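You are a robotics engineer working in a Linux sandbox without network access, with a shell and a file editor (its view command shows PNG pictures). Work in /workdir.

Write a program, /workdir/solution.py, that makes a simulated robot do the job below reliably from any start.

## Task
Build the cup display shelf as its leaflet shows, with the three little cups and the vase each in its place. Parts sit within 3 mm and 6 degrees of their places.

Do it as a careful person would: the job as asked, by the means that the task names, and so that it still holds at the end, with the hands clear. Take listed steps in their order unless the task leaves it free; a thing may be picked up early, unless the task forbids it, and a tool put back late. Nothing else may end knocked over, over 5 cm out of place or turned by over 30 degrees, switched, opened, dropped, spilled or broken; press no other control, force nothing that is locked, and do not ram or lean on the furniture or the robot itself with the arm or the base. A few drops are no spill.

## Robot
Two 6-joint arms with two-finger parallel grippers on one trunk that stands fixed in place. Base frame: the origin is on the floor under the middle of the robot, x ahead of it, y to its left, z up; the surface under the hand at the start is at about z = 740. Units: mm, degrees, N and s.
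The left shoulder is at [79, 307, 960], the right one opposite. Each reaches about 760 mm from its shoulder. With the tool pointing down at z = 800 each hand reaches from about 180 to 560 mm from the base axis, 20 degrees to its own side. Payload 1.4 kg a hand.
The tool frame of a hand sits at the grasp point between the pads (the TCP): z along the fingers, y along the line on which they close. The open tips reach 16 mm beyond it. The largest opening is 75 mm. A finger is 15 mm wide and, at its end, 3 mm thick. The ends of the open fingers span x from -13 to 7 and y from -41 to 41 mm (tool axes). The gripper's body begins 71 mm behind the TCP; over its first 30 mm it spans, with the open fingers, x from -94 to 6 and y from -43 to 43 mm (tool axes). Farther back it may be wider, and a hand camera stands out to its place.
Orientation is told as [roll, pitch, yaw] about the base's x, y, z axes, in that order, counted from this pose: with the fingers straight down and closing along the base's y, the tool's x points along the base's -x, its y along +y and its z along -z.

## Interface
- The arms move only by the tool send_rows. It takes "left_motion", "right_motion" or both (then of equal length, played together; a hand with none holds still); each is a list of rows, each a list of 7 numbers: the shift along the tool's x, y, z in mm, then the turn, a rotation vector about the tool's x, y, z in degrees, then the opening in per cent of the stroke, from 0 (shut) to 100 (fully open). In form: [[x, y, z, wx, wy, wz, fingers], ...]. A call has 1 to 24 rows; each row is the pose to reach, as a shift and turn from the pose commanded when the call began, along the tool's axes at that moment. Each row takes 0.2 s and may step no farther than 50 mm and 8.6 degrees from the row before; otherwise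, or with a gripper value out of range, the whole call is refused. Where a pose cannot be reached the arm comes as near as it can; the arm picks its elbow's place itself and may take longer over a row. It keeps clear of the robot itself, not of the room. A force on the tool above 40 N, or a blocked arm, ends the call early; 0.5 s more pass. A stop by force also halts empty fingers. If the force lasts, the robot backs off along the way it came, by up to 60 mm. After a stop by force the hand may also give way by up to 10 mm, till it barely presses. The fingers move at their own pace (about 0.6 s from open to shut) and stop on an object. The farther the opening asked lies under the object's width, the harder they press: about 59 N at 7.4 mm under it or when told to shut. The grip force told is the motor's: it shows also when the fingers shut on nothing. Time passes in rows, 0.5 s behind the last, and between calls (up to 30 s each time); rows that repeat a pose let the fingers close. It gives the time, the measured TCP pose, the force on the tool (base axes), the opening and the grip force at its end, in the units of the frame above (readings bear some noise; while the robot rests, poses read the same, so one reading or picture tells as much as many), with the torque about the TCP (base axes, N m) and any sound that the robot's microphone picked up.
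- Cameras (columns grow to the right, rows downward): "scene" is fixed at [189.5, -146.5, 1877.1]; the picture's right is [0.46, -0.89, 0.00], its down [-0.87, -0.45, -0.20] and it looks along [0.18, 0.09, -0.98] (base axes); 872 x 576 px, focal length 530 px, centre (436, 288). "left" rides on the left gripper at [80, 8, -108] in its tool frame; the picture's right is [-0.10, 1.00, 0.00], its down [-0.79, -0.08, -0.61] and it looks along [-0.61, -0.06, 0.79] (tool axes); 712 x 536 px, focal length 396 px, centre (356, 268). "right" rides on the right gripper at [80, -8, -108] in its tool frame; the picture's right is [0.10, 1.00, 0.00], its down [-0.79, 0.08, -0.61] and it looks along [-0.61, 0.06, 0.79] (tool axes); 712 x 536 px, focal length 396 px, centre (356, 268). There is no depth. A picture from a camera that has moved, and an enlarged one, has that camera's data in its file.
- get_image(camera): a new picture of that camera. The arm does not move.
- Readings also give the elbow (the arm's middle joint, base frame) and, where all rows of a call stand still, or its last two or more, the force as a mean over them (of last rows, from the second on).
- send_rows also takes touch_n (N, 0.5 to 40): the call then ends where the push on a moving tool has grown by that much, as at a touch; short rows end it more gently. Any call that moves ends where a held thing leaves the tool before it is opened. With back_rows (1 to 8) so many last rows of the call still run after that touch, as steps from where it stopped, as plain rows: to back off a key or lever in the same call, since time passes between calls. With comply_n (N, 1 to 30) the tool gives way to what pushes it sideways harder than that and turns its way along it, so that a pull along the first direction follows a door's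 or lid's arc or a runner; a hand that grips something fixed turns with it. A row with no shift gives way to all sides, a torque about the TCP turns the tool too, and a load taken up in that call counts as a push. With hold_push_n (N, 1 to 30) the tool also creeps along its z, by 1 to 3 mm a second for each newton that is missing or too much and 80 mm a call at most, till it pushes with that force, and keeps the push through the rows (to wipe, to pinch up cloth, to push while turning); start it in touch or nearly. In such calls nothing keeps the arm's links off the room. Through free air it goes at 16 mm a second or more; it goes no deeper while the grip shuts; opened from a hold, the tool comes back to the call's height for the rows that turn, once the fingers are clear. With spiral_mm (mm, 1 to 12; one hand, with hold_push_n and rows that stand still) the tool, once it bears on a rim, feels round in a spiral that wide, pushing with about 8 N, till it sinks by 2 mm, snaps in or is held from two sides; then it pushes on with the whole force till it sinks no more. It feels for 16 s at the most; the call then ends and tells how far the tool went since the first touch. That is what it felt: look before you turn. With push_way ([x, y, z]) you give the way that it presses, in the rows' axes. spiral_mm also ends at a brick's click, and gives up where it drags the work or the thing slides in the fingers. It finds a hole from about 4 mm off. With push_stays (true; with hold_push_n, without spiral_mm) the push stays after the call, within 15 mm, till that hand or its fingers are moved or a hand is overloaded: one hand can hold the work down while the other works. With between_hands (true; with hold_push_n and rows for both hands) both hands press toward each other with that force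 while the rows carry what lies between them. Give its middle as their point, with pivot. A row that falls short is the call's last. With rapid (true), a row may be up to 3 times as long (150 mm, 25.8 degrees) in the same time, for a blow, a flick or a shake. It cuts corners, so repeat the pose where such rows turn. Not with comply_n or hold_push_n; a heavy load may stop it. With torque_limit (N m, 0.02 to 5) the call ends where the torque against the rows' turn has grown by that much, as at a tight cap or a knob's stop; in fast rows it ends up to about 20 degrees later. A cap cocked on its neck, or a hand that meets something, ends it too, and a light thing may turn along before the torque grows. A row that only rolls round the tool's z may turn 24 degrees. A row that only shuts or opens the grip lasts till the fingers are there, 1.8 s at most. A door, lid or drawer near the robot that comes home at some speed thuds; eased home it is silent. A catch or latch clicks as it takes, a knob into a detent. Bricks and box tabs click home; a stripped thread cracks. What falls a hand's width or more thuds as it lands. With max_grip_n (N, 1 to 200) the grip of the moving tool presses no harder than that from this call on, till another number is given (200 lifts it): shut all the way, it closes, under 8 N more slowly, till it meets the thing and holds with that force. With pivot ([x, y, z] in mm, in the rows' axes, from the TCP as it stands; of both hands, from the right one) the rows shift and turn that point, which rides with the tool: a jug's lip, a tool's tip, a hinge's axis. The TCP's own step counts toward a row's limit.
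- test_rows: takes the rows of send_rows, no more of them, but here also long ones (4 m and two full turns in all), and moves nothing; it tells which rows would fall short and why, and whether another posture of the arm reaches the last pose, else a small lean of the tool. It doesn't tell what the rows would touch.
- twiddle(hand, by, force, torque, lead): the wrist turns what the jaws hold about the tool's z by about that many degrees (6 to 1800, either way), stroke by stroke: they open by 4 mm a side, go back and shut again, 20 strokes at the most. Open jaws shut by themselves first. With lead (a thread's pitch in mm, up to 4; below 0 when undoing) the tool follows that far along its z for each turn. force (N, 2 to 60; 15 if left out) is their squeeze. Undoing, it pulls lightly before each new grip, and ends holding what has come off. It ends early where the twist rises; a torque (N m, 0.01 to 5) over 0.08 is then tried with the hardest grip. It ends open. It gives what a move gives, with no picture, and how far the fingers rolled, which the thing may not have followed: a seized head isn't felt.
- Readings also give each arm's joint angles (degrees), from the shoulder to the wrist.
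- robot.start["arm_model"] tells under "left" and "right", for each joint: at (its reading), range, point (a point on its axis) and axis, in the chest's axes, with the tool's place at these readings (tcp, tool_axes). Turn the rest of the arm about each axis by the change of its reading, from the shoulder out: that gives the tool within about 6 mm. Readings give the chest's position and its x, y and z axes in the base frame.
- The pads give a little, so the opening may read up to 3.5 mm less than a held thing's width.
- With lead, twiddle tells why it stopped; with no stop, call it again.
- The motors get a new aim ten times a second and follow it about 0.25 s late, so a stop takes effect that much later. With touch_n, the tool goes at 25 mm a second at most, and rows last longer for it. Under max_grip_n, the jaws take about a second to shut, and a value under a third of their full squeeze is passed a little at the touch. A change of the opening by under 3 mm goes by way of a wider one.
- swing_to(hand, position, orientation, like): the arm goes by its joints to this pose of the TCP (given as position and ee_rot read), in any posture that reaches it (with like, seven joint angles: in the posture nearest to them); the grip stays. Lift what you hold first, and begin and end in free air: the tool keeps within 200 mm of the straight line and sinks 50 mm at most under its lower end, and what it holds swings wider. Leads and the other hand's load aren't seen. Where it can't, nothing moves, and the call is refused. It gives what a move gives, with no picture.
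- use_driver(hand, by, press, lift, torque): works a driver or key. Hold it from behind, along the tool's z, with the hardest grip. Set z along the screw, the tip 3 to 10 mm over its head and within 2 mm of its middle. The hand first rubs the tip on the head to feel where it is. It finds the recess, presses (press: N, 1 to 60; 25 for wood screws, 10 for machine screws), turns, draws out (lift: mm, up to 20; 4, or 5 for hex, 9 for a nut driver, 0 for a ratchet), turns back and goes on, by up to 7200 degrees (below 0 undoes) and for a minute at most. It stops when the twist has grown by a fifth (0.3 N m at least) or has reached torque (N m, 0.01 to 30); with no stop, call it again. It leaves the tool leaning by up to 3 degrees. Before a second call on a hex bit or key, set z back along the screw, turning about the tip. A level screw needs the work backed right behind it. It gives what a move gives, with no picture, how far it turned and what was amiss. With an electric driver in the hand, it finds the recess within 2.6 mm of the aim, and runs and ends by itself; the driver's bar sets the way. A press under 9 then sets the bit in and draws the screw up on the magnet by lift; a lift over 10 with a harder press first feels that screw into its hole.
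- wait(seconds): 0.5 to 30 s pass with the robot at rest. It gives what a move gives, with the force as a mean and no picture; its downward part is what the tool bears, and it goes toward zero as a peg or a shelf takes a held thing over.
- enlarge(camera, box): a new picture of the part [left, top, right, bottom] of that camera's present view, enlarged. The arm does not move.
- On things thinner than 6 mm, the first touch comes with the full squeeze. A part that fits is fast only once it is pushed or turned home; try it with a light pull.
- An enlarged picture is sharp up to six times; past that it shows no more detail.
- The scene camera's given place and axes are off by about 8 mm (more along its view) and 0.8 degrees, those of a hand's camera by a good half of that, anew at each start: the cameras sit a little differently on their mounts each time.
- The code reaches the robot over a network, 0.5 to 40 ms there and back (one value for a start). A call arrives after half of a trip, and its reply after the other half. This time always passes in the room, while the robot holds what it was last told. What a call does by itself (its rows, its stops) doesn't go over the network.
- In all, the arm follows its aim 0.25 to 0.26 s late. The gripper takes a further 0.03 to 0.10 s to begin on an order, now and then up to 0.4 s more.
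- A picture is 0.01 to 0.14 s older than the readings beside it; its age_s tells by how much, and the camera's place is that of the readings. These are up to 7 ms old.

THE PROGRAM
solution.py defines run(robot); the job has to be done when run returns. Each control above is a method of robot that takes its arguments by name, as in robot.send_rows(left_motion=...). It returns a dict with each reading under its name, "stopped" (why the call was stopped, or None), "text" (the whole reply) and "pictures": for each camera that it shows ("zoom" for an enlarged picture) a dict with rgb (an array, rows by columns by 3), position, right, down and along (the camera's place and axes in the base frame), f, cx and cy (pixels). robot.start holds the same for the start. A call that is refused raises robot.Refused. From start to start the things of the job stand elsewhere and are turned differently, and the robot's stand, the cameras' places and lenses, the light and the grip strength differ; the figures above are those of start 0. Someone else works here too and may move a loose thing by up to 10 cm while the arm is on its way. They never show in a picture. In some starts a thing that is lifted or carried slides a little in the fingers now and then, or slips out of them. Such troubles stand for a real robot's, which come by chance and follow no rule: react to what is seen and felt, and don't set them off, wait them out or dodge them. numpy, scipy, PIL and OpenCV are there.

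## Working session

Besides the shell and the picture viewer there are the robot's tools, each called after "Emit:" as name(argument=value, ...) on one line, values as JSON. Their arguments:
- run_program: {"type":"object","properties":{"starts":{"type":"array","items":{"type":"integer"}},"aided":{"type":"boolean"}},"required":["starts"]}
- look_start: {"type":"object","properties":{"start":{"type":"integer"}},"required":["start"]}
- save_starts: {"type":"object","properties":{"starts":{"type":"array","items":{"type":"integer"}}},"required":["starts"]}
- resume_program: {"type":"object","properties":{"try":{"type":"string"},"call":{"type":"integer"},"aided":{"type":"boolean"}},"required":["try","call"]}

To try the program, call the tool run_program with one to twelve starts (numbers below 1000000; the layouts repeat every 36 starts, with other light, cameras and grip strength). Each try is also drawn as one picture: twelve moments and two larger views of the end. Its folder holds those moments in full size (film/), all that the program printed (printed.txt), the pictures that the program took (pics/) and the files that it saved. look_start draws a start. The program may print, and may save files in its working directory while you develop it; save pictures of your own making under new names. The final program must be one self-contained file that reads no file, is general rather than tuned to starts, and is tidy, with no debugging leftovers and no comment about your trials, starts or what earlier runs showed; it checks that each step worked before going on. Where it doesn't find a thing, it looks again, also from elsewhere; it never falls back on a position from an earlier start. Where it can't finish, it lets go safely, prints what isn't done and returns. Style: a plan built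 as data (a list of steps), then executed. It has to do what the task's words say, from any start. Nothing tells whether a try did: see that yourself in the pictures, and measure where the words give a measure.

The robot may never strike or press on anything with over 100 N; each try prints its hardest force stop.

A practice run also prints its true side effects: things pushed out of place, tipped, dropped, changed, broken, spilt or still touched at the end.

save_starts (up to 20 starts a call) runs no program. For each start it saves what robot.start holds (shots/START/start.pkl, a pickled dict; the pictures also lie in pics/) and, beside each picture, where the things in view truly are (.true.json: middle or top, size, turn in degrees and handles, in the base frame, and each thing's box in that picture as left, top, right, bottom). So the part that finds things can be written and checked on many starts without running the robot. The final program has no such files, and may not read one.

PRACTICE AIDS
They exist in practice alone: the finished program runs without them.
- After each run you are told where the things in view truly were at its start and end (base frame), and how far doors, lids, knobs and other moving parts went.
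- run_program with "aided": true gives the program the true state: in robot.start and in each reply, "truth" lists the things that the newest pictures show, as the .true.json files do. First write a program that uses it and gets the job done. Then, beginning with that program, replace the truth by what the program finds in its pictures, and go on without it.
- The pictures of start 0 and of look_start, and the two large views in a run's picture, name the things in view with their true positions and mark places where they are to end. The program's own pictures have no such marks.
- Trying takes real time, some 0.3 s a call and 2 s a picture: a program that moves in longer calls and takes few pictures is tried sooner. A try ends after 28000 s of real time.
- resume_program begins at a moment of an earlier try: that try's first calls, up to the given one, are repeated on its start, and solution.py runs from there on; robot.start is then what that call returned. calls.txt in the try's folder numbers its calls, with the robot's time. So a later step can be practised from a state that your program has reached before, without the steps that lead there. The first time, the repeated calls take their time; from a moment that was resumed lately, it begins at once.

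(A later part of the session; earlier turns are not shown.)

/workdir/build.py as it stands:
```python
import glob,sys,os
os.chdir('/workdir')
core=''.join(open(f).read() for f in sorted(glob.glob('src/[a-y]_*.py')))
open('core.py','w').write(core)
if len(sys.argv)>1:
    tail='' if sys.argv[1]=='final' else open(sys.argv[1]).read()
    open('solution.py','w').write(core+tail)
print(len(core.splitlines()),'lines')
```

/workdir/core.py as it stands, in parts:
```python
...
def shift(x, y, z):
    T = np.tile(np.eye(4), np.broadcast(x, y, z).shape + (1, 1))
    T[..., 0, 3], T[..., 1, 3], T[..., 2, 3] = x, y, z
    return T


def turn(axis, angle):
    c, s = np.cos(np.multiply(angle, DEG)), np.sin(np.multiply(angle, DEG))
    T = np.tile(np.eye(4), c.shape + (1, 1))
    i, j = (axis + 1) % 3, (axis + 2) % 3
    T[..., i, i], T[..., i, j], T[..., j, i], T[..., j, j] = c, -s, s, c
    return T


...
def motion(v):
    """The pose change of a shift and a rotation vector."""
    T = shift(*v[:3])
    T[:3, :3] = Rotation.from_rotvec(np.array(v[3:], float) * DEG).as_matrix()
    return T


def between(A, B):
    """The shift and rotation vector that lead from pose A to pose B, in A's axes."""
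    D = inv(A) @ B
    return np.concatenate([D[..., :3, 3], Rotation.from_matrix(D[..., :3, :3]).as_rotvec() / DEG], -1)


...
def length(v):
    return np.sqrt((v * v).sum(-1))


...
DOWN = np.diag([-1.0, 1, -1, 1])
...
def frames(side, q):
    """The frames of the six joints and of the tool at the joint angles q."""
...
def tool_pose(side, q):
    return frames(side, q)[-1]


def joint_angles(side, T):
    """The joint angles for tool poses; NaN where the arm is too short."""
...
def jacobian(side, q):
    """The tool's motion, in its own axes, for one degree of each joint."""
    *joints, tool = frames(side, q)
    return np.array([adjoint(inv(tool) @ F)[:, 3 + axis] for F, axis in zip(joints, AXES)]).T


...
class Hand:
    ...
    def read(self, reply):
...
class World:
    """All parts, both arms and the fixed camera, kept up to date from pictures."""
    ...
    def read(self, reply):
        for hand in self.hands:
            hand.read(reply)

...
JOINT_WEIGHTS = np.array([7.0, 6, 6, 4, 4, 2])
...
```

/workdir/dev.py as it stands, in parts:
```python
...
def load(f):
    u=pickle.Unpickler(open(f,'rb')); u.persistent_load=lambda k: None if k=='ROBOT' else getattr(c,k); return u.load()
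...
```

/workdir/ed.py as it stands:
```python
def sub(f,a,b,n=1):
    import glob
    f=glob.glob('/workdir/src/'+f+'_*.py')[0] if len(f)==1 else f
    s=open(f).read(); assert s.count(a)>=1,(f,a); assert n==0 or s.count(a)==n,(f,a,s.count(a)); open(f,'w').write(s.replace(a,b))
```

```bash
cd /workdir && cat exp1.py | head -40; python - <<'EOF'
import pickle,sys,glob
from core import *
np.set_printoptions(precision=2,suppress=True,linewidth=220)
L=pickle.load(open(glob.glob('runs/011_*/log.pkl')[0],'rb'))
for tag,j in (('q2',1),('q4',3),('all',0),('all',4),('all',5)):
    E=[e for e in L if e['tag']==tag]
    for a in (0,1):
        c=np.array([e['cmd'][a][-1][j] for e in E]); q=np.array([e['q'][a][j] for e in E])
        print(tag,j,a,'cmd',c[:24]-c[0]); print('        q  ',q[:24]-c[0])
EOF
```

```text
import pickle
def run(robot):
    world = World(robot.start); H = world.hands; aim = [h.q.copy() for h in H]; log = []; rng = np.random.default_rng(int(robot.start['left_position'][0]))
    def send(paths, tag):
        rows = {h.name + '_motion': np.c_[between(tool_pose(h.side, a), tool_pose(h.side, p)), np.full(len(p), 100)].tolist() for h, a, p in zip(H, aim, paths)}
        r = robot.send_rows(**rows); world.read(r); aim[:] = [p[-1] for p in paths]
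        log.append(dict(tag=tag, cmd=np.array(paths), q=np.array([h.q for h in H]), t=r['time'], F=[r[h.name + '_wrist_force'] + r[h.name + '_moment'] for h in H], stopped=r['stopped']))
    def go(qs):
        n = int(max(length((q - a) * JOINT_WEIGHTS) for q, a in zip(qs, aim)) / 25) + 3
        P = [np.linspace(a, q, n + 1)[1:] for a, q in zip(aim, qs)]
        for i in range(0, n, 24): send([p[i:i + 24] for p in P], 'go')
    go([np.array([75.0 * h.side, -10, 0, -15, 0, 0]) for h in H])
    for k in range(12):
        qs = []
        for h in H:
            while True:
                q = np.array([rng.uniform(70, 85) * h.side, rng.uniform(-5, 80), rng.uniform(-58, 35), rng.uniform(-110, -15), rng.uniform(-40, 40), rng.uniform(-80, 80)])
                if (tool_pose(h.side, np.linspace(aim[H.index(h)], q, 10))[:, 2, 3] > 960).all() and -75 < q[1:4].sum() < 10: break
            qs.append(q)
        s = rng.choice([-1, 1], (2, 6)); qs = np.array(qs)
        go(qs - 2 * s)
        for d in (1, -1):
            start = np.array(aim); end = qs + 2.5 * s * d
            send(np.swapaxes(np.linspace(start, end, 8)[1:], 0, 1), 'ramp')
            send(np.array(aim)[:, None], 'hold')
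            for i in range(6): send((np.array(aim) + 0.15 * s * d)[:, None], 'inc')
        send(np.repeat(np.array(aim)[:, None], 8, 1), 'wait')
        for i in range(5): send((np.array(aim) + 0.6 * s)[:, None], 'back')
    pickle.dump(log, open('log.pkl', 'wb'))
q2 1 0 cmd [ 0.   0.4  0.8  1.2  1.6  2.   2.4  2.8  3.2  3.6  4.   4.4  4.   3.6  3.2  2.8  2.4  2.   1.6  1.2  0.8  0.4  0.  -0.4]
        q   [-1.   -0.84 -1.03 -0.28  0.42  0.43  1.24  1.26  1.56  3.06  2.94  3.02  3.    2.96  3.    3.01  3.01  2.91  2.92  2.37  2.1   1.69  1.26  0.48]
q2 1 1 cmd [ 0.   0.4  0.8  1.2  1.6  2.   2.4  2.8  3.2  3.6  4.   4.4  4.   3.6  3.2  2.8  2.4  2.   1.6  1.2  0.8  0.4  0.  -0.4]
        q   [-1.18 -1.1  -1.08 -0.3  -0.08  0.5   1.09  1.57  2.25  2.37  2.29  2.34  2.39  2.67  2.68  2.77  2.68  2.55  2.59  2.56  2.6   2.44  2.21  1.61]
q4 3 0 cmd [ 0.   0.3  0.6  0.9  1.2  1.5  1.8  2.1  2.4  2.7  3.   3.3  3.   2.7  2.4  2.1  1.8  1.5  1.2  0.9  0.6  0.3  0.  -0.3]
        q   [-0.07 -0.16 -0.03  0.25  0.08  0.57  0.97  0.9   1.81  1.94  2.52  2.45  2.53  2.5   2.49  2.56  2.53  2.07  2.03  1.5   1.46  1.37  0.92  0.94]
q4 3 1 cmd [ 0.   0.3  0.6  0.9  1.2  1.5  1.8  2.1  2.4  2.7  3.   3.3  3.   2.7  2.4  2.1  1.8  1.5  1.2  0.9  0.6  0.3  0.  -0.3]
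        q   [0.19 0.38 0.33 0.62 0.75 0.79 0.77 1.16 1.72 2.12 2.54 2.68 2.65 2.87 2.66 2.8  2.65 2.73 2.18 1.26 1.21 1.16 0.94 0.93]
all 0 0 cmd [ 0.    0.15  0.3   0.45  0.6   0.75  0.9   1.05  1.2   1.35  1.5   1.65  1.5   1.35  1.2   1.05  0.9   0.75  0.6   0.45  0.3   0.15  0.   -0.15]
        q   [-0.04 -0.   -0.    0.03  0.46  0.6   0.79  0.89  1.05  1.12  1.4   1.49  1.49  1.44  1.22  1.21  1.11  1.11  1.01  0.89  0.7   0.56  0.49  0.2 ]
all 0 1 cmd [ 0.    0.15  0.3   0.45  0.6   0.75  0.9   1.05  1.2   1.35  1.5   1.65  1.5   1.35  1.2   1.05  0.9   0.75  0.6   0.45  0.3   0.15  0.   -0.15]
        q   [-0.03  0.05  0.09  0.15  0.2   0.3   0.39  0.61  0.71  0.94  1.04  1.24  1.27  1.23  1.2   0.97  0.96  0.93  0.91  0.87  0.64  0.44  0.31  0.24]
all 4 0 cmd [ 0.   -0.15 -0.3  -0.45 -0.6  -0.75 -0.9  -1.05 -1.2  -1.35 -1.5  -1.65 -1.5  -1.35 -1.2  -1.05 -0.9  -0.75 -0.6  -0.45 -0.3  -0.15  0.    0.15]
        q   [-0.19 -0.29 -0.19 -0.15 -0.37 -0.49 -0.56 -0.88 -0.9  -0.98 -1.37 -1.48 -1.48 -1.49 -1.26 -1.32 -1.28 -1.3  -1.27 -1.19 -1.02 -0.92 -0.9  -0.47]
all 4 1 cmd [ 0.   -0.15 -0.3  -0.45 -0.6  -0.75 -0.9  -1.05 -1.2  -1.35 -1.5  -1.65 -1.5  -1.35 -1.2  -1.05 -0.9  -0.75 -0.6  -0.45 -0.3  -0.15  0.    0.15]
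        q   [-0.08 -0.06 -0.05 -0.16 -0.28 -0.45 -0.4  -0.58 -0.7  -0.94 -1.05 -1.21 -1.3  -1.28 -1.3  -1.05 -1.08 -1.05 -1.04 -1.09 -0.97 -0.77 -0.46 -0.4 ]
all 5 0 cmd [ 0.   -0.15 -0.3  -0.45 -0.6  -0.75 -0.9  -1.05 -1.2  -1.35 -1.5  -1.65 -1.5  -1.35 -1.2  -1.05 -0.9  -0.75 -0.6  -0.45 -0.3  -0.15  0.    0.15]
        q   [ 0.26  0.15  0.1   0.07 -0.13 -0.5  -0.64 -0.82 -0.93 -1.   -1.07 -1.18 -1.18 -1.19 -1.14 -1.21 -1.16 -1.09 -0.97 -0.88 -0.79 -0.69 -0.66 -0.57]
all 5 1 cmd [ 0.   -0.15 -0.3  -0.45 -0.6  -0.75 -0.9  -1.05 -1.2  -1.35 -1.5  -1.65 -1.5  -1.35 -1.2  -1.05 -0.9  -0.75 -0.6  -0.45 -0.3  -0.15  0.    0.15]
        q   [ 0.53  0.49  0.15  0.02 -0.08 -0.09 -0.11 -0.25 -0.31 -0.51 -0.57 -0.7  -0.78 -0.75 -0.74 -0.66 -0.71 -0.69 -0.68 -0.71 -0.63 -0.55 -0.46 -0.41]
```

```bash
cd /workdir
python - <<'EOF'
from ed import sub
sub('e', """        q = joint_angles(self.side, T @ DOWN)
        if self.q""", """        q = joint_angles(self.side, T @ DOWN)
        told = np.delete(reply[self.name + '_joint angles'], 2) - np.array([0, 0, 90, 90, 90, 0])
        told *= (-self.side, 1, 1, 1, self.side, self.side)
        q += np.linalg.lstsq(np.r_[jacobian(self.side, q), np.eye(6)], np.r_[np.zeros(6), told - q], rcond=None)[0]
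        if self.q""")
EOF
python build.py; python - <<'EOF'
import pickle
from core import *
np.set_printoptions(precision=3,suppress=True,linewidth=200)
for n in range(3):
    s=pickle.load(open(f'shots/{n}/start.pkl','rb')); w=World(s)
    for h in w.hands: print(h.q, s[h.name+'_joint angles'])
EOF
cat > exp4.py <<'EOF'

import pickle
def run(robot):
    try: run_(robot)
    except Exception as e: print(repr(e))
def run_(robot):
    world = World(robot.start); H = world.hands; aim = [h.q.copy() for h in H]; log = []; rng = np.random.default_rng(int(robot.start['left_position'][0]))
    def send(paths, tag, goal=None):
        q0 = np.array([h.q for h in H])
        rows = {h.name + '_motion': np.c_[between(tool_pose(h.side, a), tool_pose(h.side, p)), np.full(len(p), 100)].tolist() for h, a, p in zip(H, aim, paths)}
        r = robot.send_rows(**rows); world.read(r); aim[:] = [p[-1] for p in paths]
        log.append(dict(tag=tag, goal=goal, q0=q0, cmd=np.array(paths), q=np.array([h.q for h in H]), t=r['time'], stopped=r['stopped']))
        pickle.dump(log, open('log.pkl', 'wb'))
    def go(qs):
        n = int(max(length((q - a) * JOINT_WEIGHTS) for q, a in zip(qs, aim)) / 16) + 3
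        P = [np.linspace(a, q, n + 1)[1:] for a, q in zip(aim, qs)]
        for i in range(0, n, 24): send([p[i:i + 24] for p in P], 'go')
    go([np.array([75.0 * h.side, -10, 0, -15, 0, 0]) for h in H])
    centre = np.array([0, .15, .15, 0, 0, 0])
    for n, qs in enumerate([[[75, 10, 20, -30, 0, 30], [-75, 25, 5, -30, 0, 30.]], [[75, 40, -22, -20, 0, 30], [-75, 40, -5, -80, 20, 30.]], [[75, 50, -42, -30, 10, 30], [-75, 58, -50, -60, 10, 30.]]]):
        qs = np.array(qs); go(qs)
        F = np.array([[.32, .25 + .0026 * length(frames(h.side, q)[4][:2, 3] - (60, 300 * h.side)), .75, .65, .6, .55] for h, q in zip(H, qs)])
        for k in range(32):
            name = ('plain', 'bounce', 'long', 'ten')[k % 4]
            q0 = np.array([h.q for h in H])
            goal = np.array([joint_angles(h.side, tool_pose(h.side, q) @ motion(rng.normal(size=6) * (1, 1, 1, .15, .15, .15))) for h, q in zip(H, q0)])
            if name == 'ten': goal = np.array([joint_angles(h.side, shift(0, 0, 10 * (1 if k % 8 == 3 else -1)) @ tool_pose(h.side, q)) for h, q in zip(H, q0)])
            d = goal - q0; s = np.sign(d) * (np.abs(d) > .04)
            mid = [q0 + d * x + s * F for x in (.3, .7, 1, 1, 1)]
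            if name == 'plain': rows = mid[1:] + [goal]
            if name == 'ten': rows = mid + [goal]
            if name == 'long': rows = mid + [mid[-1]] * 4 + [goal]
            if name == 'bounce':
                b = goal - s * .45; rows = [np.where(np.abs(d) < .45, b - s * F, q0)] * 2 + [q0] + [b + s * (F + .45 * x) for x in (.5, .8, 1, 1, 1)] + [goal]
            send(np.swapaxes(rows, 0, 1) - centre, (n, name, k), (goal, s))
EOF
cat core.py exp4.py > solution.py
cat > j7.py <<'EOF'
import pickle,sys,glob
from core import *
np.set_printoptions(precision=2,suppress=True,linewidth=200)
res={}
for f in sorted(glob.glob('runs/%s_*/log.pkl'%sys.argv[1])):
    for e in pickle.load(open(f,'rb')):
        if e['tag']=='go': continue
        n,name,k=e['tag']; qs,s=e['goal']
        for a,side in enumerate((1,-1)):
            d=(tool_pose(side,e['q'][a])-tool_pose(side,qs[a]))[:3,3]; d=turn(Z,-qs[a][0])[:3,:3]@d
            er=e['q'][a]-qs[a]
            res.setdefault(name,[]).append((n*2+a,*er,*(er*s[a]),*d))
for name,v in res.items():
    v=np.array(v); print(name,len(v),'rms dq',np.sqrt((v[:,1:7]**2).mean(0)),'overshoot',v[:,7:13].mean(0),'rms r,t,z',np.sqrt((v[:,13:]**2).mean(0)))
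    for p in range(6):
        u=v[v[:,0]==p]
        if len(u): print('    ',p,'mean',u[:,1:7].mean(0),'over',u[:,7:13].mean(0),'rms',np.sqrt((u[:,13:]**2).mean(0)))
EOF
```

```text
1910 lines
[ 20.279   6.674  12.53  -18.334   0.569 -19.641] [-20.3, 6.7, 0.0, 102.6, 71.7, 90.6, -19.6]
[ 12.341   8.352  10.142 -18.448   0.424 -12.124] [12.3, 8.4, 0.0, 100.1, 71.5, 89.6, 12.1]
[-32.257  17.261  -1.052 -16.336  -0.592  31.472] [32.3, 17.3, 0.0, 88.9, 73.6, 89.4, 31.5]
[ 28.491  11.655   6.254 -17.962   0.607 -28.191] [28.5, 11.7, 0.0, 96.2, 72.0, 89.4, 28.2]
[ 18.121   7.156  12.099 -18.456   0.473 -17.46 ] [-18.1, 7.1, 0.0, 102.1, 71.6, 90.5, -17.5]
[ 12.884   9.353  -2.561  -6.834   0.695 -12.689] [12.9, 9.4, 0.0, 87.4, 83.1, 89.3, 12.7]
```

Emit:
run_program(starts=[4])

```text
start 4: the program ran to its end; ended at 223 s after 101 calls; force stops 0; side effects: none; picture: runs/014_start4/film.png
truly, at the start (base frame, mm): shelf plinth middle [469.0, -44.0, 751.0], turned -95.0 degrees; short upright middle [395.0, 349.0, 783.0], turned -91.0 degrees; short upright middle [395.0, 299.0, 783.0], turned -91.0 degrees; tall upright middle [475.0, 349.0, 817.0], turned -91.0 degrees; short upright middle [474.0, 249.0, 783.0], turned -91.0 degrees; tall upright middle [475.0, 299.0, 817.0], turned -91.0 degrees; short upright middle [474.0, 199.0, 783.0], turned -91.0 degrees; four-slot board middle [585.0, 80.0, 746.0], turned -90.0 degrees; three-slot board middle [340.0, -118.0, 746.0], turned 116.0 degrees; long top board middle [330.0, -338.0, 746.0], turned -91.0 degrees; end crest middle [567.0, 387.0, 760.0], turned -65.0 degrees; end crest middle [348.0, 32.0, 760.0], turned -74.0 degrees; thimble cup middle [502.0, -476.0, 756.0], turned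 142.0 degrees; little vase middle [551.0, -371.0, 781.0], turned 96.0 degrees; thimble cup middle [604.0, -139.0, 756.0], turned 86.0 degrees; thimble cup middle [438.0, -395.0, 756.0], turned -25.0 degrees
truly, at the end (base frame, mm): shelf plinth middle [469.0, -44.0, 751.0], turned -95.0 degrees; short upright middle [395.0, 349.0, 783.0], turned -91.0 degrees; short upright middle [395.0, 299.0, 783.0], turned -91.0 degrees; tall upright middle [475.0, 349.0, 817.0], turned -91.0 degrees; short upright middle [474.0, 249.0, 783.0], turned -91.0 degrees; tall upright middle [475.0, 299.0, 817.0], turned -91.0 degrees; short upright middle [474.0, 199.0, 783.0], turned -91.0 degrees; four-slot board middle [585.0, 80.0, 746.0], turned -90.0 degrees; three-slot board middle [340.0, -118.0, 746.0], turned 116.0 degrees; long top board middle [330.0, -338.0, 746.0], turned -91.0 degrees; end crest middle [567.0, 387.0, 760.0], turned -65.0 degrees; end crest middle [348.0, 32.0, 760.0], turned -74.0 degrees; thimble cup middle [502.0, -476.0, 756.0], turned 142.0 degrees; little vase middle [551.0, -371.0, 781.0], turned 96.0 degrees; thimble cup middle [604.0, -139.0, 756.0], turned 86.0 degrees; thimble cup middle [438.0, -395.0, 756.0], turned -25.0 degrees
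```

```bash
cd /workdir && python j7.py 014
```

```text
plain 48 rms dq [0.08 0.19 0.31 0.21 0.08 0.12] overshoot [-0.05 -0.1  -0.04 -0.05 -0.04 -0.04] rms r,t,z [0.8  0.62 1.79]
     0 mean [ 0.02 -0.02  0.   -0.01 -0.01  0.02] over [-0.06 -0.02 -0.07 -0.01 -0.01  0.04] rms [0.49 0.32 0.36]
     1 mean [-0.02  0.11 -0.05 -0.02  0.02  0.04] over [-0.02 -0.05 -0.01  0.1  -0.04 -0.05] rms [0.78 0.45 0.59]
     2 mean [ 0.04 -0.04  0.16 -0.05 -0.02 -0.07] over [-0.05 -0.13 -0.2  -0.07 -0.06 -0.01] rms [0.61 0.73 0.73]
     3 mean [ 0.01  0.07  0.03 -0.05  0.    0.  ] over [-0.05 -0.06 -0.02 -0.04 -0.08 -0.06] rms [0.37 0.59 1.35]
     4 mean [-0.    0.09  0.25 -0.01 -0.04 -0.09] over [-0.02 -0.16  0.24 -0.05  0.01 -0.1 ] rms [1.42 0.46 3.02]
     5 mean [-0.04  0.03  0.22 -0.08  0.02  0.02] over [-0.07 -0.19 -0.17 -0.25 -0.05 -0.04] rms [0.68 0.97 2.69]
bounce 48 rms dq [0.1  0.17 0.31 0.2  0.13 0.1 ] overshoot [-0.07 -0.11 -0.04 -0.05 -0.09 -0.  ] rms r,t,z [0.71 0.64 1.88]
     0 mean [ 0.05  0.05 -0.08  0.04 -0.04 -0.09] over [-0.09 -0.04 -0.11 -0.06 -0.04  0.03] rms [0.51 0.4  0.34]
     1 mean [ 0.05 -0.03  0.12 -0.09 -0.03  0.  ] over [-0.07 -0.12 -0.07  0.06 -0.12  0.01] rms [0.68 0.55 0.57]
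     2 mean [-0.01 -0.03  0.24 -0.15 -0.02 -0.07] over [-0.05 -0.18 -0.16 -0.14 -0.11 -0.01] rms [0.64 0.5  1.19]
     3 mean [ 0.    0.01  0.08 -0.   -0.07  0.02] over [-0.09 -0.11 -0.18 -0.11 -0.13  0.01] rms [0.71 0.82 1.09]
     4 mean [-0.02 -0.09  0.09 -0.09  0.04  0.05] over [-0.07 -0.12  0.09  0.04 -0.05 -0.03] rms [0.8  0.78 1.47]
     5 mean [0.   0.08 0.05 0.05 0.   0.03] over [-0.06 -0.11  0.19 -0.07 -0.07 -0.03] rms [0.87 0.71 4.02]
long 48 rms dq [0.08 0.2  0.38 0.25 0.11 0.1 ] overshoot [-0.04 -0.09 -0.09 -0.05 -0.05 -0.02] rms r,t,z [0.78 0.55 1.99]
     0 mean [-0.   -0.02 -0.02 -0.05  0.   -0.01] over [-0.04 -0.04 -0.11  0.   -0.06 -0.06] rms [0.59 0.31 0.42]
     1 mean [ 0.04  0.06  0.02  0.01 -0.    0.07] over [-0.1  -0.05 -0.01  0.09 -0.08 -0.04] rms [0.52 0.55 0.59]
     2 mean [ 0.02 -0.16  0.4  -0.22 -0.01 -0.  ] over [-0.04 -0.16 -0.07  0.02 -0.01  0.04] rms [1.01 0.56 1.27]
     3 mean [-0.02 -0.01  0.08 -0.08  0.05  0.04] over [-0.01 -0.05 -0.1  -0.12 -0.09 -0.05] rms [0.73 0.66 0.99]
     4 mean [-0.01  0.11  0.02  0.06  0.    0.04] over [-0.02 -0.06  0.01 -0.01  0.01 -0.03] rms [0.73 0.57 2.25]
     5 mean [ 0.   -0.14  0.46 -0.27  0.01  0.02] over [-0.03 -0.19 -0.29 -0.26 -0.06  0.  ] rms [0.97 0.6  3.94]
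ten 48 rms dq [0.05 0.15 0.27 0.25 0.04 0.04] overshoot [ 0.   -0.1  -0.02 -0.1   0.    0.  ] rms r,t,z [0.7  0.39 1.37]
     0 mean [-0.01 -0.11  0.09 -0.07 -0.   -0.  ] over [ 0.   -0.06 -0.01 -0.01  0.    0.  ] rms [0.25 0.15 0.38]
     1 mean [ 0.    0.06 -0.02  0.02  0.   -0.01] over [ 0.   -0.04 -0.04 -0.01  0.    0.  ] rms [0.4  0.3  0.49]
     2 mean [ 0.05 -0.    0.21 -0.14  0.01 -0.  ] over [ 0.   -0.09 -0.1  -0.11  0.    0.  ] rms [0.63 0.52 1.44]
     3 mean [-0.01  0.05  0.07 -0.05  0.01  0.03] over [ 0.   -0.12  0.14  0.04  0.    0.  ] rms [0.64 0.52 1.2 ]
     4 mean [-0.   -0.03  0.2  -0.15  0.01 -0.01] over [ 0.   -0.14  0.07 -0.11  0.    0.  ] rms [1.03 0.31 1.91]
     5 mean [ 0.02 -0.06  0.25 -0.19  0.   -0.01] over [ 0.   -0.16 -0.17 -0.4   0.    0.  ] rms [0.9  0.41 1.92]
```

```bash
cd /workdir && grep -E "TRANSFER|SETBACK" runs/009*/log.txt | cut -c1-220; cat t17.py; cat src/c_*.py | sed -n 1,240p
```

```text
[  86 c22 t62] TRANSFER short11 left w12 depth 35 tilt 0>0 [454. 221. 756.] -> [364. 124. 762.] GOAL q [-10.  46. -10. -39.  -2.  12.] [-27.  34.   9. -46.  -3.  29.]
[ 220 c52 t163] TRANSFER short10 left w56 depth 35 tilt 0>0 [449. 272. 756.] -> [371. -10. 762.] GOAL q [-10.  37.   6. -46.  -2. -78.] [-48.  53. -25. -31.  -3. -40.]
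[ 360 c85 t263] TRANSFER tall6 left w56 depth 45 tilt 20>20 [444. 371. 756.] -> [ 379. -105.  762.] GOAL q [  7.  29.   5. -38.  19.  84.] [-50.  50. -34. -37. -15. -36.]
[ 523 c119 t367] TRANSFER cup16 right w45 depth 40 tilt 50>50 [ 532. -370.  740.] -> [ 470. -160.  740.] station q [-21.  64. -29. -28.  49. 105.] [   8.   36.   33. -108.   37.   42.]
[ 662 c148 t487] TRANSFER cup16 left w45 depth 35 tilt 40>40 [ 470. -160.  740.] -> [368.  57. 762.] GOAL q [-43.  75. -54. -55. -31. -41.] [-29.  27.  33. -88. -35. -51.]
[ 770 c179 t580] TRANSFER cup16 left w45 depth 25 tilt 0>0 [369.  55. 762.] -> [368.  57. 762.] GOAL q [-35.  44.  -3. -44.  -3.  37.] [-35.  44.  -2. -45.  -3.  37.]
[ 887 c206 t652] TRANSFER vase5 right w22 depth 25 tilt 0>0 [ 439. -400.  740.] -> [ 470. -160.  740.] station q [-18.  41.  -4. -40.  -1. -30.] [ 13.  42.  -6. -39.  -1. -86.]
[ 998 c231 t743] TRANSFER vase5 left w22 depth 30 tilt 50>50 [ 470. -160.  740.] -> [376. -58. 762.] GOAL q [-41.  62. -34. -71. -38. -38.] [ -51.   25.   31. -110.    5.    5.]
from dev import *
from core import *
import time,sys
def setup(n):
    st=pickle.load(open(f'shots/{n}/start.pkl','rb')); TR=truth(n); w=World(st)
    for s,T in TR:
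        p=next(p for p in w.parts if p.name==s and not p.found); p.guess.value=T; p.found=True
    w.seen[:]=1; w.bare[:]=CELLS[:,0]<max(p.middle[0] for p in w.parts if p.found)+55; w.find_walls(); w.bare[(CELLS[:,0]<w.kit_area.corners[:,0].min()-10)|(CELLS[:,1]>470)]=0
    for h in w.hands: h.q=np.array([60*h.side,-10,10,-15,0,0.])
    return w
class Ghost:
    def __init__(s,a,b): s.shape,s.pose=a,b
tl=lambda T:np.degrees(np.arccos(-T[2,2]))
def show(plan): return '%.0f'%plan[0]+''.join('[%s w%.0f %.0f>%.0f]'%(h.name[0],g.width,tl(a.pose@g.pose),tl(b.pose@g.pose)) for h,g,a,b in plan[1])
if __name__=='__main__':
  for n in map(int,sys.argv[1:]):
    w=setup(n); placed={'plinth':w.plinth}; out=[]; t0=time.time(); later=w.standing()
    for st in PLAN:
        goal=st.goal(placed); c=[p for p in later if p.shape is st.shape and isinstance(p,Part)]
        if st.glaze: c=c[:1]
        if not c: out.append(st.name+':missing'); continue
        t=time.time(); plan,p=min([(plan_transfer(w,p,goal,[x for x in later if x is not p]),p) for p in c],key=lambda x:cost_of(x[0]))
        later.remove(p); txt=st.name.replace('upright','').replace(' ','')[:7]+' '+(show(plan) if plan else 'none')
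        if cost_of(plan)>EASY:
            e=plan_transfer(w,p,goal,w.standing(p),later)
            if cost_of(e)<cost_of(plan)-1:
                txt+=' EARLY '+show(e)+str(e[1][-2][3].pose[:2,3].round()); p.guess.value=e[1][-2][3].pose
            elif not plan: txt+=' FAIL!!!'
        t=time.time()-t
        if cost_of(plan)>7.5 or t>8: out.append(txt+('(%.0fs)'%t if t>5 else ''))
        placed[st.name]=Ghost(p.shape,goal.pose); later.append(placed[st.name])
    print(n,'%.0fs'%(time.time()-t0),' | '.join(out),flush=True)


# ---------------------------------------------------------------- fitting shapes to pictures

RANDOM = np.random.default_rng(1)
BINS = 8
WEAKEST_EDGE = 0.3
HUES = {'red': (-8, 15, 1.5), 'brown': (15, 52, 1.0), 'pale': (38, 57, 0.55), 'yellow': (48, 72, 0.56)}


class Picture:
    def __init__(self, data):
        self.rgb, self.f = data['rgb'], data['f']
        self.centre = np.array([data['cx'], data['cy']]) - 0.5
        self.size = np.array(self.rgb.shape[1::-1])
        mix = np.float32([[0.3, 0.5, 0.2], [1.2, 0, -1.2], [1.2, -1.2, 0]])
        self.tones = cv2.transform(np.sqrt(self.rgb.astype(np.float32) + 8), mix)
        logs = np.log(cv2.GaussianBlur(self.rgb, (0, 0), 1).astype(np.float32) + 8)
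        self.hues = cv2.transform(logs, np.float32([[1, -1, 0], [0, 1, -1], [0, 1, 0]]))
        self.edge_gaps = None

    def balance(self, table_pixels):
        """From now on colours are told against that of the table, which most of these pixels show."""
        hues = self.hues[self.cells(table_pixels)]
        grey = hues[(np.abs(hues[:, 0] + 0.05) < 0.15) & (np.abs(hues[:, 1]) < 0.2) & (hues[:, 2] > 4.3)]
        self.hues -= np.median(grey, 0) if len(grey) > 20 else np.float32([-0.04, 0.02, 5])

    def coloured(self, pixels, colour):
        red, yellow, light = np.moveaxis(self.hues[self.cells(pixels)], -1, 0)
        strength, angle = np.hypot(red, yellow), np.arctan2(yellow, red) / DEG
        if colour == 'black':
            return (light < -0.35) & (strength < 0.14)
        if colour == 'table':
            return (strength < 0.04) & (light < 0.25)
        if colour == 'glaze':
            return (strength < 0.1) | (red < 0)
        low, high, most = HUES[colour]
        return (strength > 0.08) & (strength < most) & (angle > low) & (angle < high)

    def pixels(self, points):
        return points[..., :2] / np.maximum(points[..., 2:], 1) * self.f + self.centre

    def rays(self, pixels):
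        return np.concatenate([(pixels - self.centre) / self.f, np.ones(pixels.shape[:-1] + (1,))], -1)

    def holds(self, points, border=4):
        uv = self.pixels(points)
        return (points[..., 2] > 25) & ((uv > border) & (uv < self.size - 1 - border)).all(-1)

    def cells(self, pixels):
        uv = (pixels + 0.5).astype(np.int32)
        return uv[..., 1].clip(0, self.size[1] - 1), uv[..., 0].clip(0, self.size[0] - 1)

    def gap_to_edge(self, pixels, normals):
        """How many pixels away the nearest edge with about that normal is."""
        if self.edge_gaps is None:
            smooth = cv2.GaussianBlur(self.tones, (0, 0), 0.9)
            dx, dy = [(cv2.Sobel(smooth, -1, *d) * 25).astype(np.int16) for d in ((1, 0), (0, 1))]
            rows, cols = np.nonzero(cv2.Canny(dx, dy, 24, 44, L2gradient=True))
            slope = dx[rows, cols].astype(float) + 1j * dy[rows, cols]
            angle = np.angle((slope ** 2).sum(1)) / (2 * np.pi) * BINS
            self.edge_gaps = np.empty((BINS,) + self.rgb.shape[:2], np.float16)
            for b in range(BINS):
                blank = np.ones(self.rgb.shape[:2], np.uint8)
                near = np.abs((angle - b + BINS / 2) % BINS - BINS / 2) < 0.95
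                blank[rows[near], cols[near]] = 0
                self.edge_gaps[b] = cv2.distanceTransform(blank, cv2.DIST_L2, 3).clip(max=99)
        bins = np.rint(np.arctan2(normals[..., 1], normals[..., 0]) / np.pi * BINS).astype(int) % BINS
        return self.edge_gaps[(bins, *self.cells(pixels))].astype(np.float32)

    def nearest_edge(self, pixels, normals, reach):
        """The offset along each normal to the likeliest edge, and that edge's strength."""
        steps = np.arange(-reach - 1.25, reach + 1.3, 0.5)
        along = normals[:, None, ::-1] * (-1, 1)
        line = pixels[:, None] + normals[:, None] * steps[:, None]
        strips = [cv2.remap(self.tones, (line + along * k).astype(np.float32), None, cv2.INTER_CUBIC,
                            borderMode=cv2.BORDER_REPLICATE) for k in (-1.5, 0, 1.5)]
        profile = sum(strips) / 3
        rise = length(profile[:, 3:] - profile[:, :-3])
        askew = length(strips[2] - strips[0])
        steps = (steps[3:] + steps[:-3])[1:-1] / 2
        before, peak, after = rise[:, :-2], rise[:, 1:-1], rise[:, 2:]
        strength = (peak - (askew[:, 2:-3] + askew[:, 3:-2]) / 2) * ((peak >= before) & (peak > after))
        merit = np.sqrt(strength.clip(0, 2.5)) * np.exp(-0.5 * (steps / (0.6 * reach)) ** 2)
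        best = np.arange(len(pixels)), merit.argmax(1)
        bend = np.minimum(before[best] - 2 * peak[best] + after[best], -1e-6)
        return steps[best[1]] + (0.25 * (before[best] - after[best]) / bend).clip(-0.3, 0.3), strength[best]


class Screens:
    """Things that hide others from a camera: posed solids, each grown by a margin, and balls."""

    def __init__(self, solids=(), balls=np.zeros((0, 4))):
        self.solids = [(s, inv(T), grow) for s, T, grow in solids]
        self.bounds = np.array([[*moved(T, s.centre[None])[0], s.radius + max(grow, 0)] for s, T, grow in solids])
        self.balls = balls

    def hide(self, eye, points):
        hidden = self.crossed(self.balls, eye, points).any(0)
        if self.solids:
            for (solid, T, grow), near in zip(self.solids, self.crossed(self.bounds, eye, points)):
                near &= ~hidden
                if near.any():
                    hidden[near] = solid.blocks(moved(T, eye[None])[0], moved(T, points[near]), grow)
        return hidden

    @staticmethod
    def crossed(balls, eye, points):
        far, centres = length(points - eye), balls[:, :3] - eye
        ahead = centres @ ((points - eye) / far[:, None]).T
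        t = ahead.clip(0, far)
        return (centres ** 2).sum(1)[:, None] - 2 * t * ahead + t * t < balls[:, 3:] ** 2


class Sight:
    """A rigid group of shapes before a camera.  Its pose is told in the camera's frame.

    stand: the group's pose in the room; around: screens in the room; fixed: screens that ride with
    the camera, in its frame.
    """

    def __init__(self, picture, group, stand=shift(0, 0, 2 * TABLE), around=Screens(), fixed=Screens()):
        self.picture, self.group, self.around, self.fixed, self.stand = picture, group, around, fixed, stand
        self.own = Screens([(s, T, -0.9 if shape.profile is not None else -0.35)
                            for shape, T in group for s in shape.solids])

    def shown(self, pose, points):
        eye, keep = inv(pose)[:3, 3], self.picture.holds(moved(pose, points))
        keep[keep] = ~self.fixed.hide(np.zeros(3), moved(pose, points[keep]))
        keep[keep] = ~self.own.hide(eye, points[keep])
        keep[keep] = ~self.around.hide((self.stand @ inv(pose))[:3, 3], moved(self.stand, points[keep]))
        return keep

    def samples(self, pose, most=500, anywhere=False):
        """Visible points on the edges, the edges' directions there and the edges' numbers."""
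        edges, numbers = [], []
        for shape, T in self.group:
            turned = shape.profile is not None
            lines = shape.outline(inv(pose @ T)[:3, 3]) if turned else shape.edges
            edges.append(moved(T, lines))
            numbers.append(len(numbers) * 1000 + np.arange(len(lines)) // (7 if turned else 1))
        edges, numbers = np.concatenate(edges), np.concatenate(numbers)
        edges += (TABLE + 0.9 - moved(self.stand, edges)[..., 2:]).clip(0, 2) * self.stand[2, :3]
        ends = self.picture.pixels(moved(pose, edges))
        long = length(ends[:, 1] - ends[:, 0]).clip(1e-3, 900)
        counts = np.where(long > 1.2, np.maximum(long / max(4, long.sum() / most / 2), 1), 0).astype(int)
        which = np.repeat(np.arange(len(edges)), counts)
        share = (np.arange(len(which)) - (np.cumsum(counts) - counts)[which] + 0.5) / counts[which]
        ways = edges[which, 1] - edges[which, 0]
        points = edges[which, 0] + share[:, None] * ways
        keep = ~self.own.hide(inv(pose)[:3, 3], points) if anywhere else self.shown(pose, points)
        return points[keep], unit(ways[keep]), numbers[which][keep]

    def colour_share(self, pose):
        """The share of the group's visible surface that has its proper colour in the picture."""
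        right = []
        for shape, T in self.group:
            points = moved(T, shape.core[self.shown(pose, moved(T, shape.skin))])
            right.append(self.picture.coloured(self.picture.pixels(moved(pose, points)), shape.colour))
        right = np.concatenate(right)
        return right.mean() if len(right) > 5 else 1.0

    def project(self, pose, points, ways):
        """Pixels, edge normals and how the pixels follow a small motion of the group."""
        local = moved(pose, points)
        pixels = self.picture.pixels(local)
        normals = unit(self.picture.pixels(moved(pose, points + ways * 0.1)) - pixels)[:, ::-1] * (-1, 1)
        lens = np.zeros((len(points), 2, 3))
        lens[:, 0, 0] = lens[:, 1, 1] = 1
        lens[:, :, 2] = -local[:, :2] / local[:, 2:]
        slide = (lens * (self.picture.f / local[:, 2, None, None])) @ pose[:3, :3]
        return pixels, normals, np.concatenate([slide, np.cross(points[:, None], slide) * DEG], 2)

    def search(self, pose, root):
        """The likeliest motion of the group, in standard deviations, by a narrowing random search."""
        points, ways, _ = self.samples(pose, 120)
        best = np.zeros(root.shape[1])
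        if len(points) < 6:
            return best
        pixels, normals, follow = self.project(pose, points, ways)
        follow = (follow @ root).reshape(-1, len(best))
        spread = follow.T @ follow / len(points)
        scale = np.sqrt(np.trace(spread))
        if scale < 1.2:
            return best
        tries = RANDOM.normal(size=(int(np.clip(scale * 150, 300, 2500)), len(best))) * 1.2
        tries[0], blur = 0, max(scale / 5, 1.5)
        while True:
            gaps = self.picture.gap_to_edge(pixels + (tries @ follow.T).reshape(len(tries), -1, 2), normals)
            merit = 70 * (1 / (1 + (gaps / blur) ** 2)).mean(1) - 0.5 * (tries ** 2).sum(1)
            if blur < 1.0:
                return tries[merit.argmax()]
            seeds = tries[np.argsort(-merit)[:20]]
            step = np.linalg.cholesky(np.linalg.inv(np.eye(len(best)) + spread * (2.2 / blur) ** 2))
            tries = np.r_[seeds, np.repeat(seeds, 25, 0) + RANDOM.normal(size=(500, len(best))) @ step.T]
            blur *= 0.7

    def fit(self, pose, cov):
        """Fits the edges, starting from a pose with this covariance."""
        values, vectors = np.linalg.eigh(cov)
        root = vectors * np.sqrt(values.clip(0))
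        z = self.search(pose, root)
        for reach in (3.5, 2.5, 2.0):
            found = pose @ motion(root @ z)
            points, ways, numbers = self.samples(found)
            if len(points) < 10:
                return None
            pixels, normals, follow = self.project(found, points, ways)
            offsets, strength = self.picture.nearest_edge(pixels, normals, reach)
            sharp = strength > WEAKEST_EDGE
            usable = sharp & ~crowded(pixels, normals)
            slope = np.einsum('ni,nij->nj', normals, follow)
            model_error = 0.12 * self.picture.f / moved(found, points)[:, 2]
            start, rows = z, slope @ root
            for _ in range(5):
                miss = offsets - rows @ (z - start)
                trust = usable / (1 + (miss / (reach * 0.25)) ** 2) * (strength / 1.0).clip(0, 1)
                shared = np.bincount(numbers, trust)[numbers] / 2
                weight = trust / (0.1 + np.maximum(shared, 1) * (0.06 + model_error ** 2))
                z = np.linalg.solve(np.eye(6) + (rows.T * weight) @ rows, (rows.T * weight) @ (offsets + rows @ start))
        hits = sharp & (np.abs(offsets - rows @ (z - start)) < 0.9 + model_error)
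        return Fit(pose @ motion(root @ z), (slope.T * weight) @ slope, hits.mean(), len(points), length(z))


def crowded(pixels, normals):
    """Which edge points have a parallel edge so close by that the two blur into one."""
    across = np.abs(normals @ pixels.T - (normals * pixels).sum(1)[:, None])
    ways = normals[:, ::-1] * (-1, 1)
    along = np.abs(ways @ pixels.T - (ways * pixels).sum(1)[:, None])
    return ((across > 0.6) & (across < 2.6) & (along < 4) & (np.abs(normals @ normals.T) > 0.97)).any(1)


class Fit:
    """A fitted pose; match is the share of the visible edge points that lie on an edge in the picture."""

    def __init__(self, pose, information, match, count, surprise):
        self.pose, self.information, self.match, self.count, self.surprise = pose, information, match, count, surprise
        self.good = False
```

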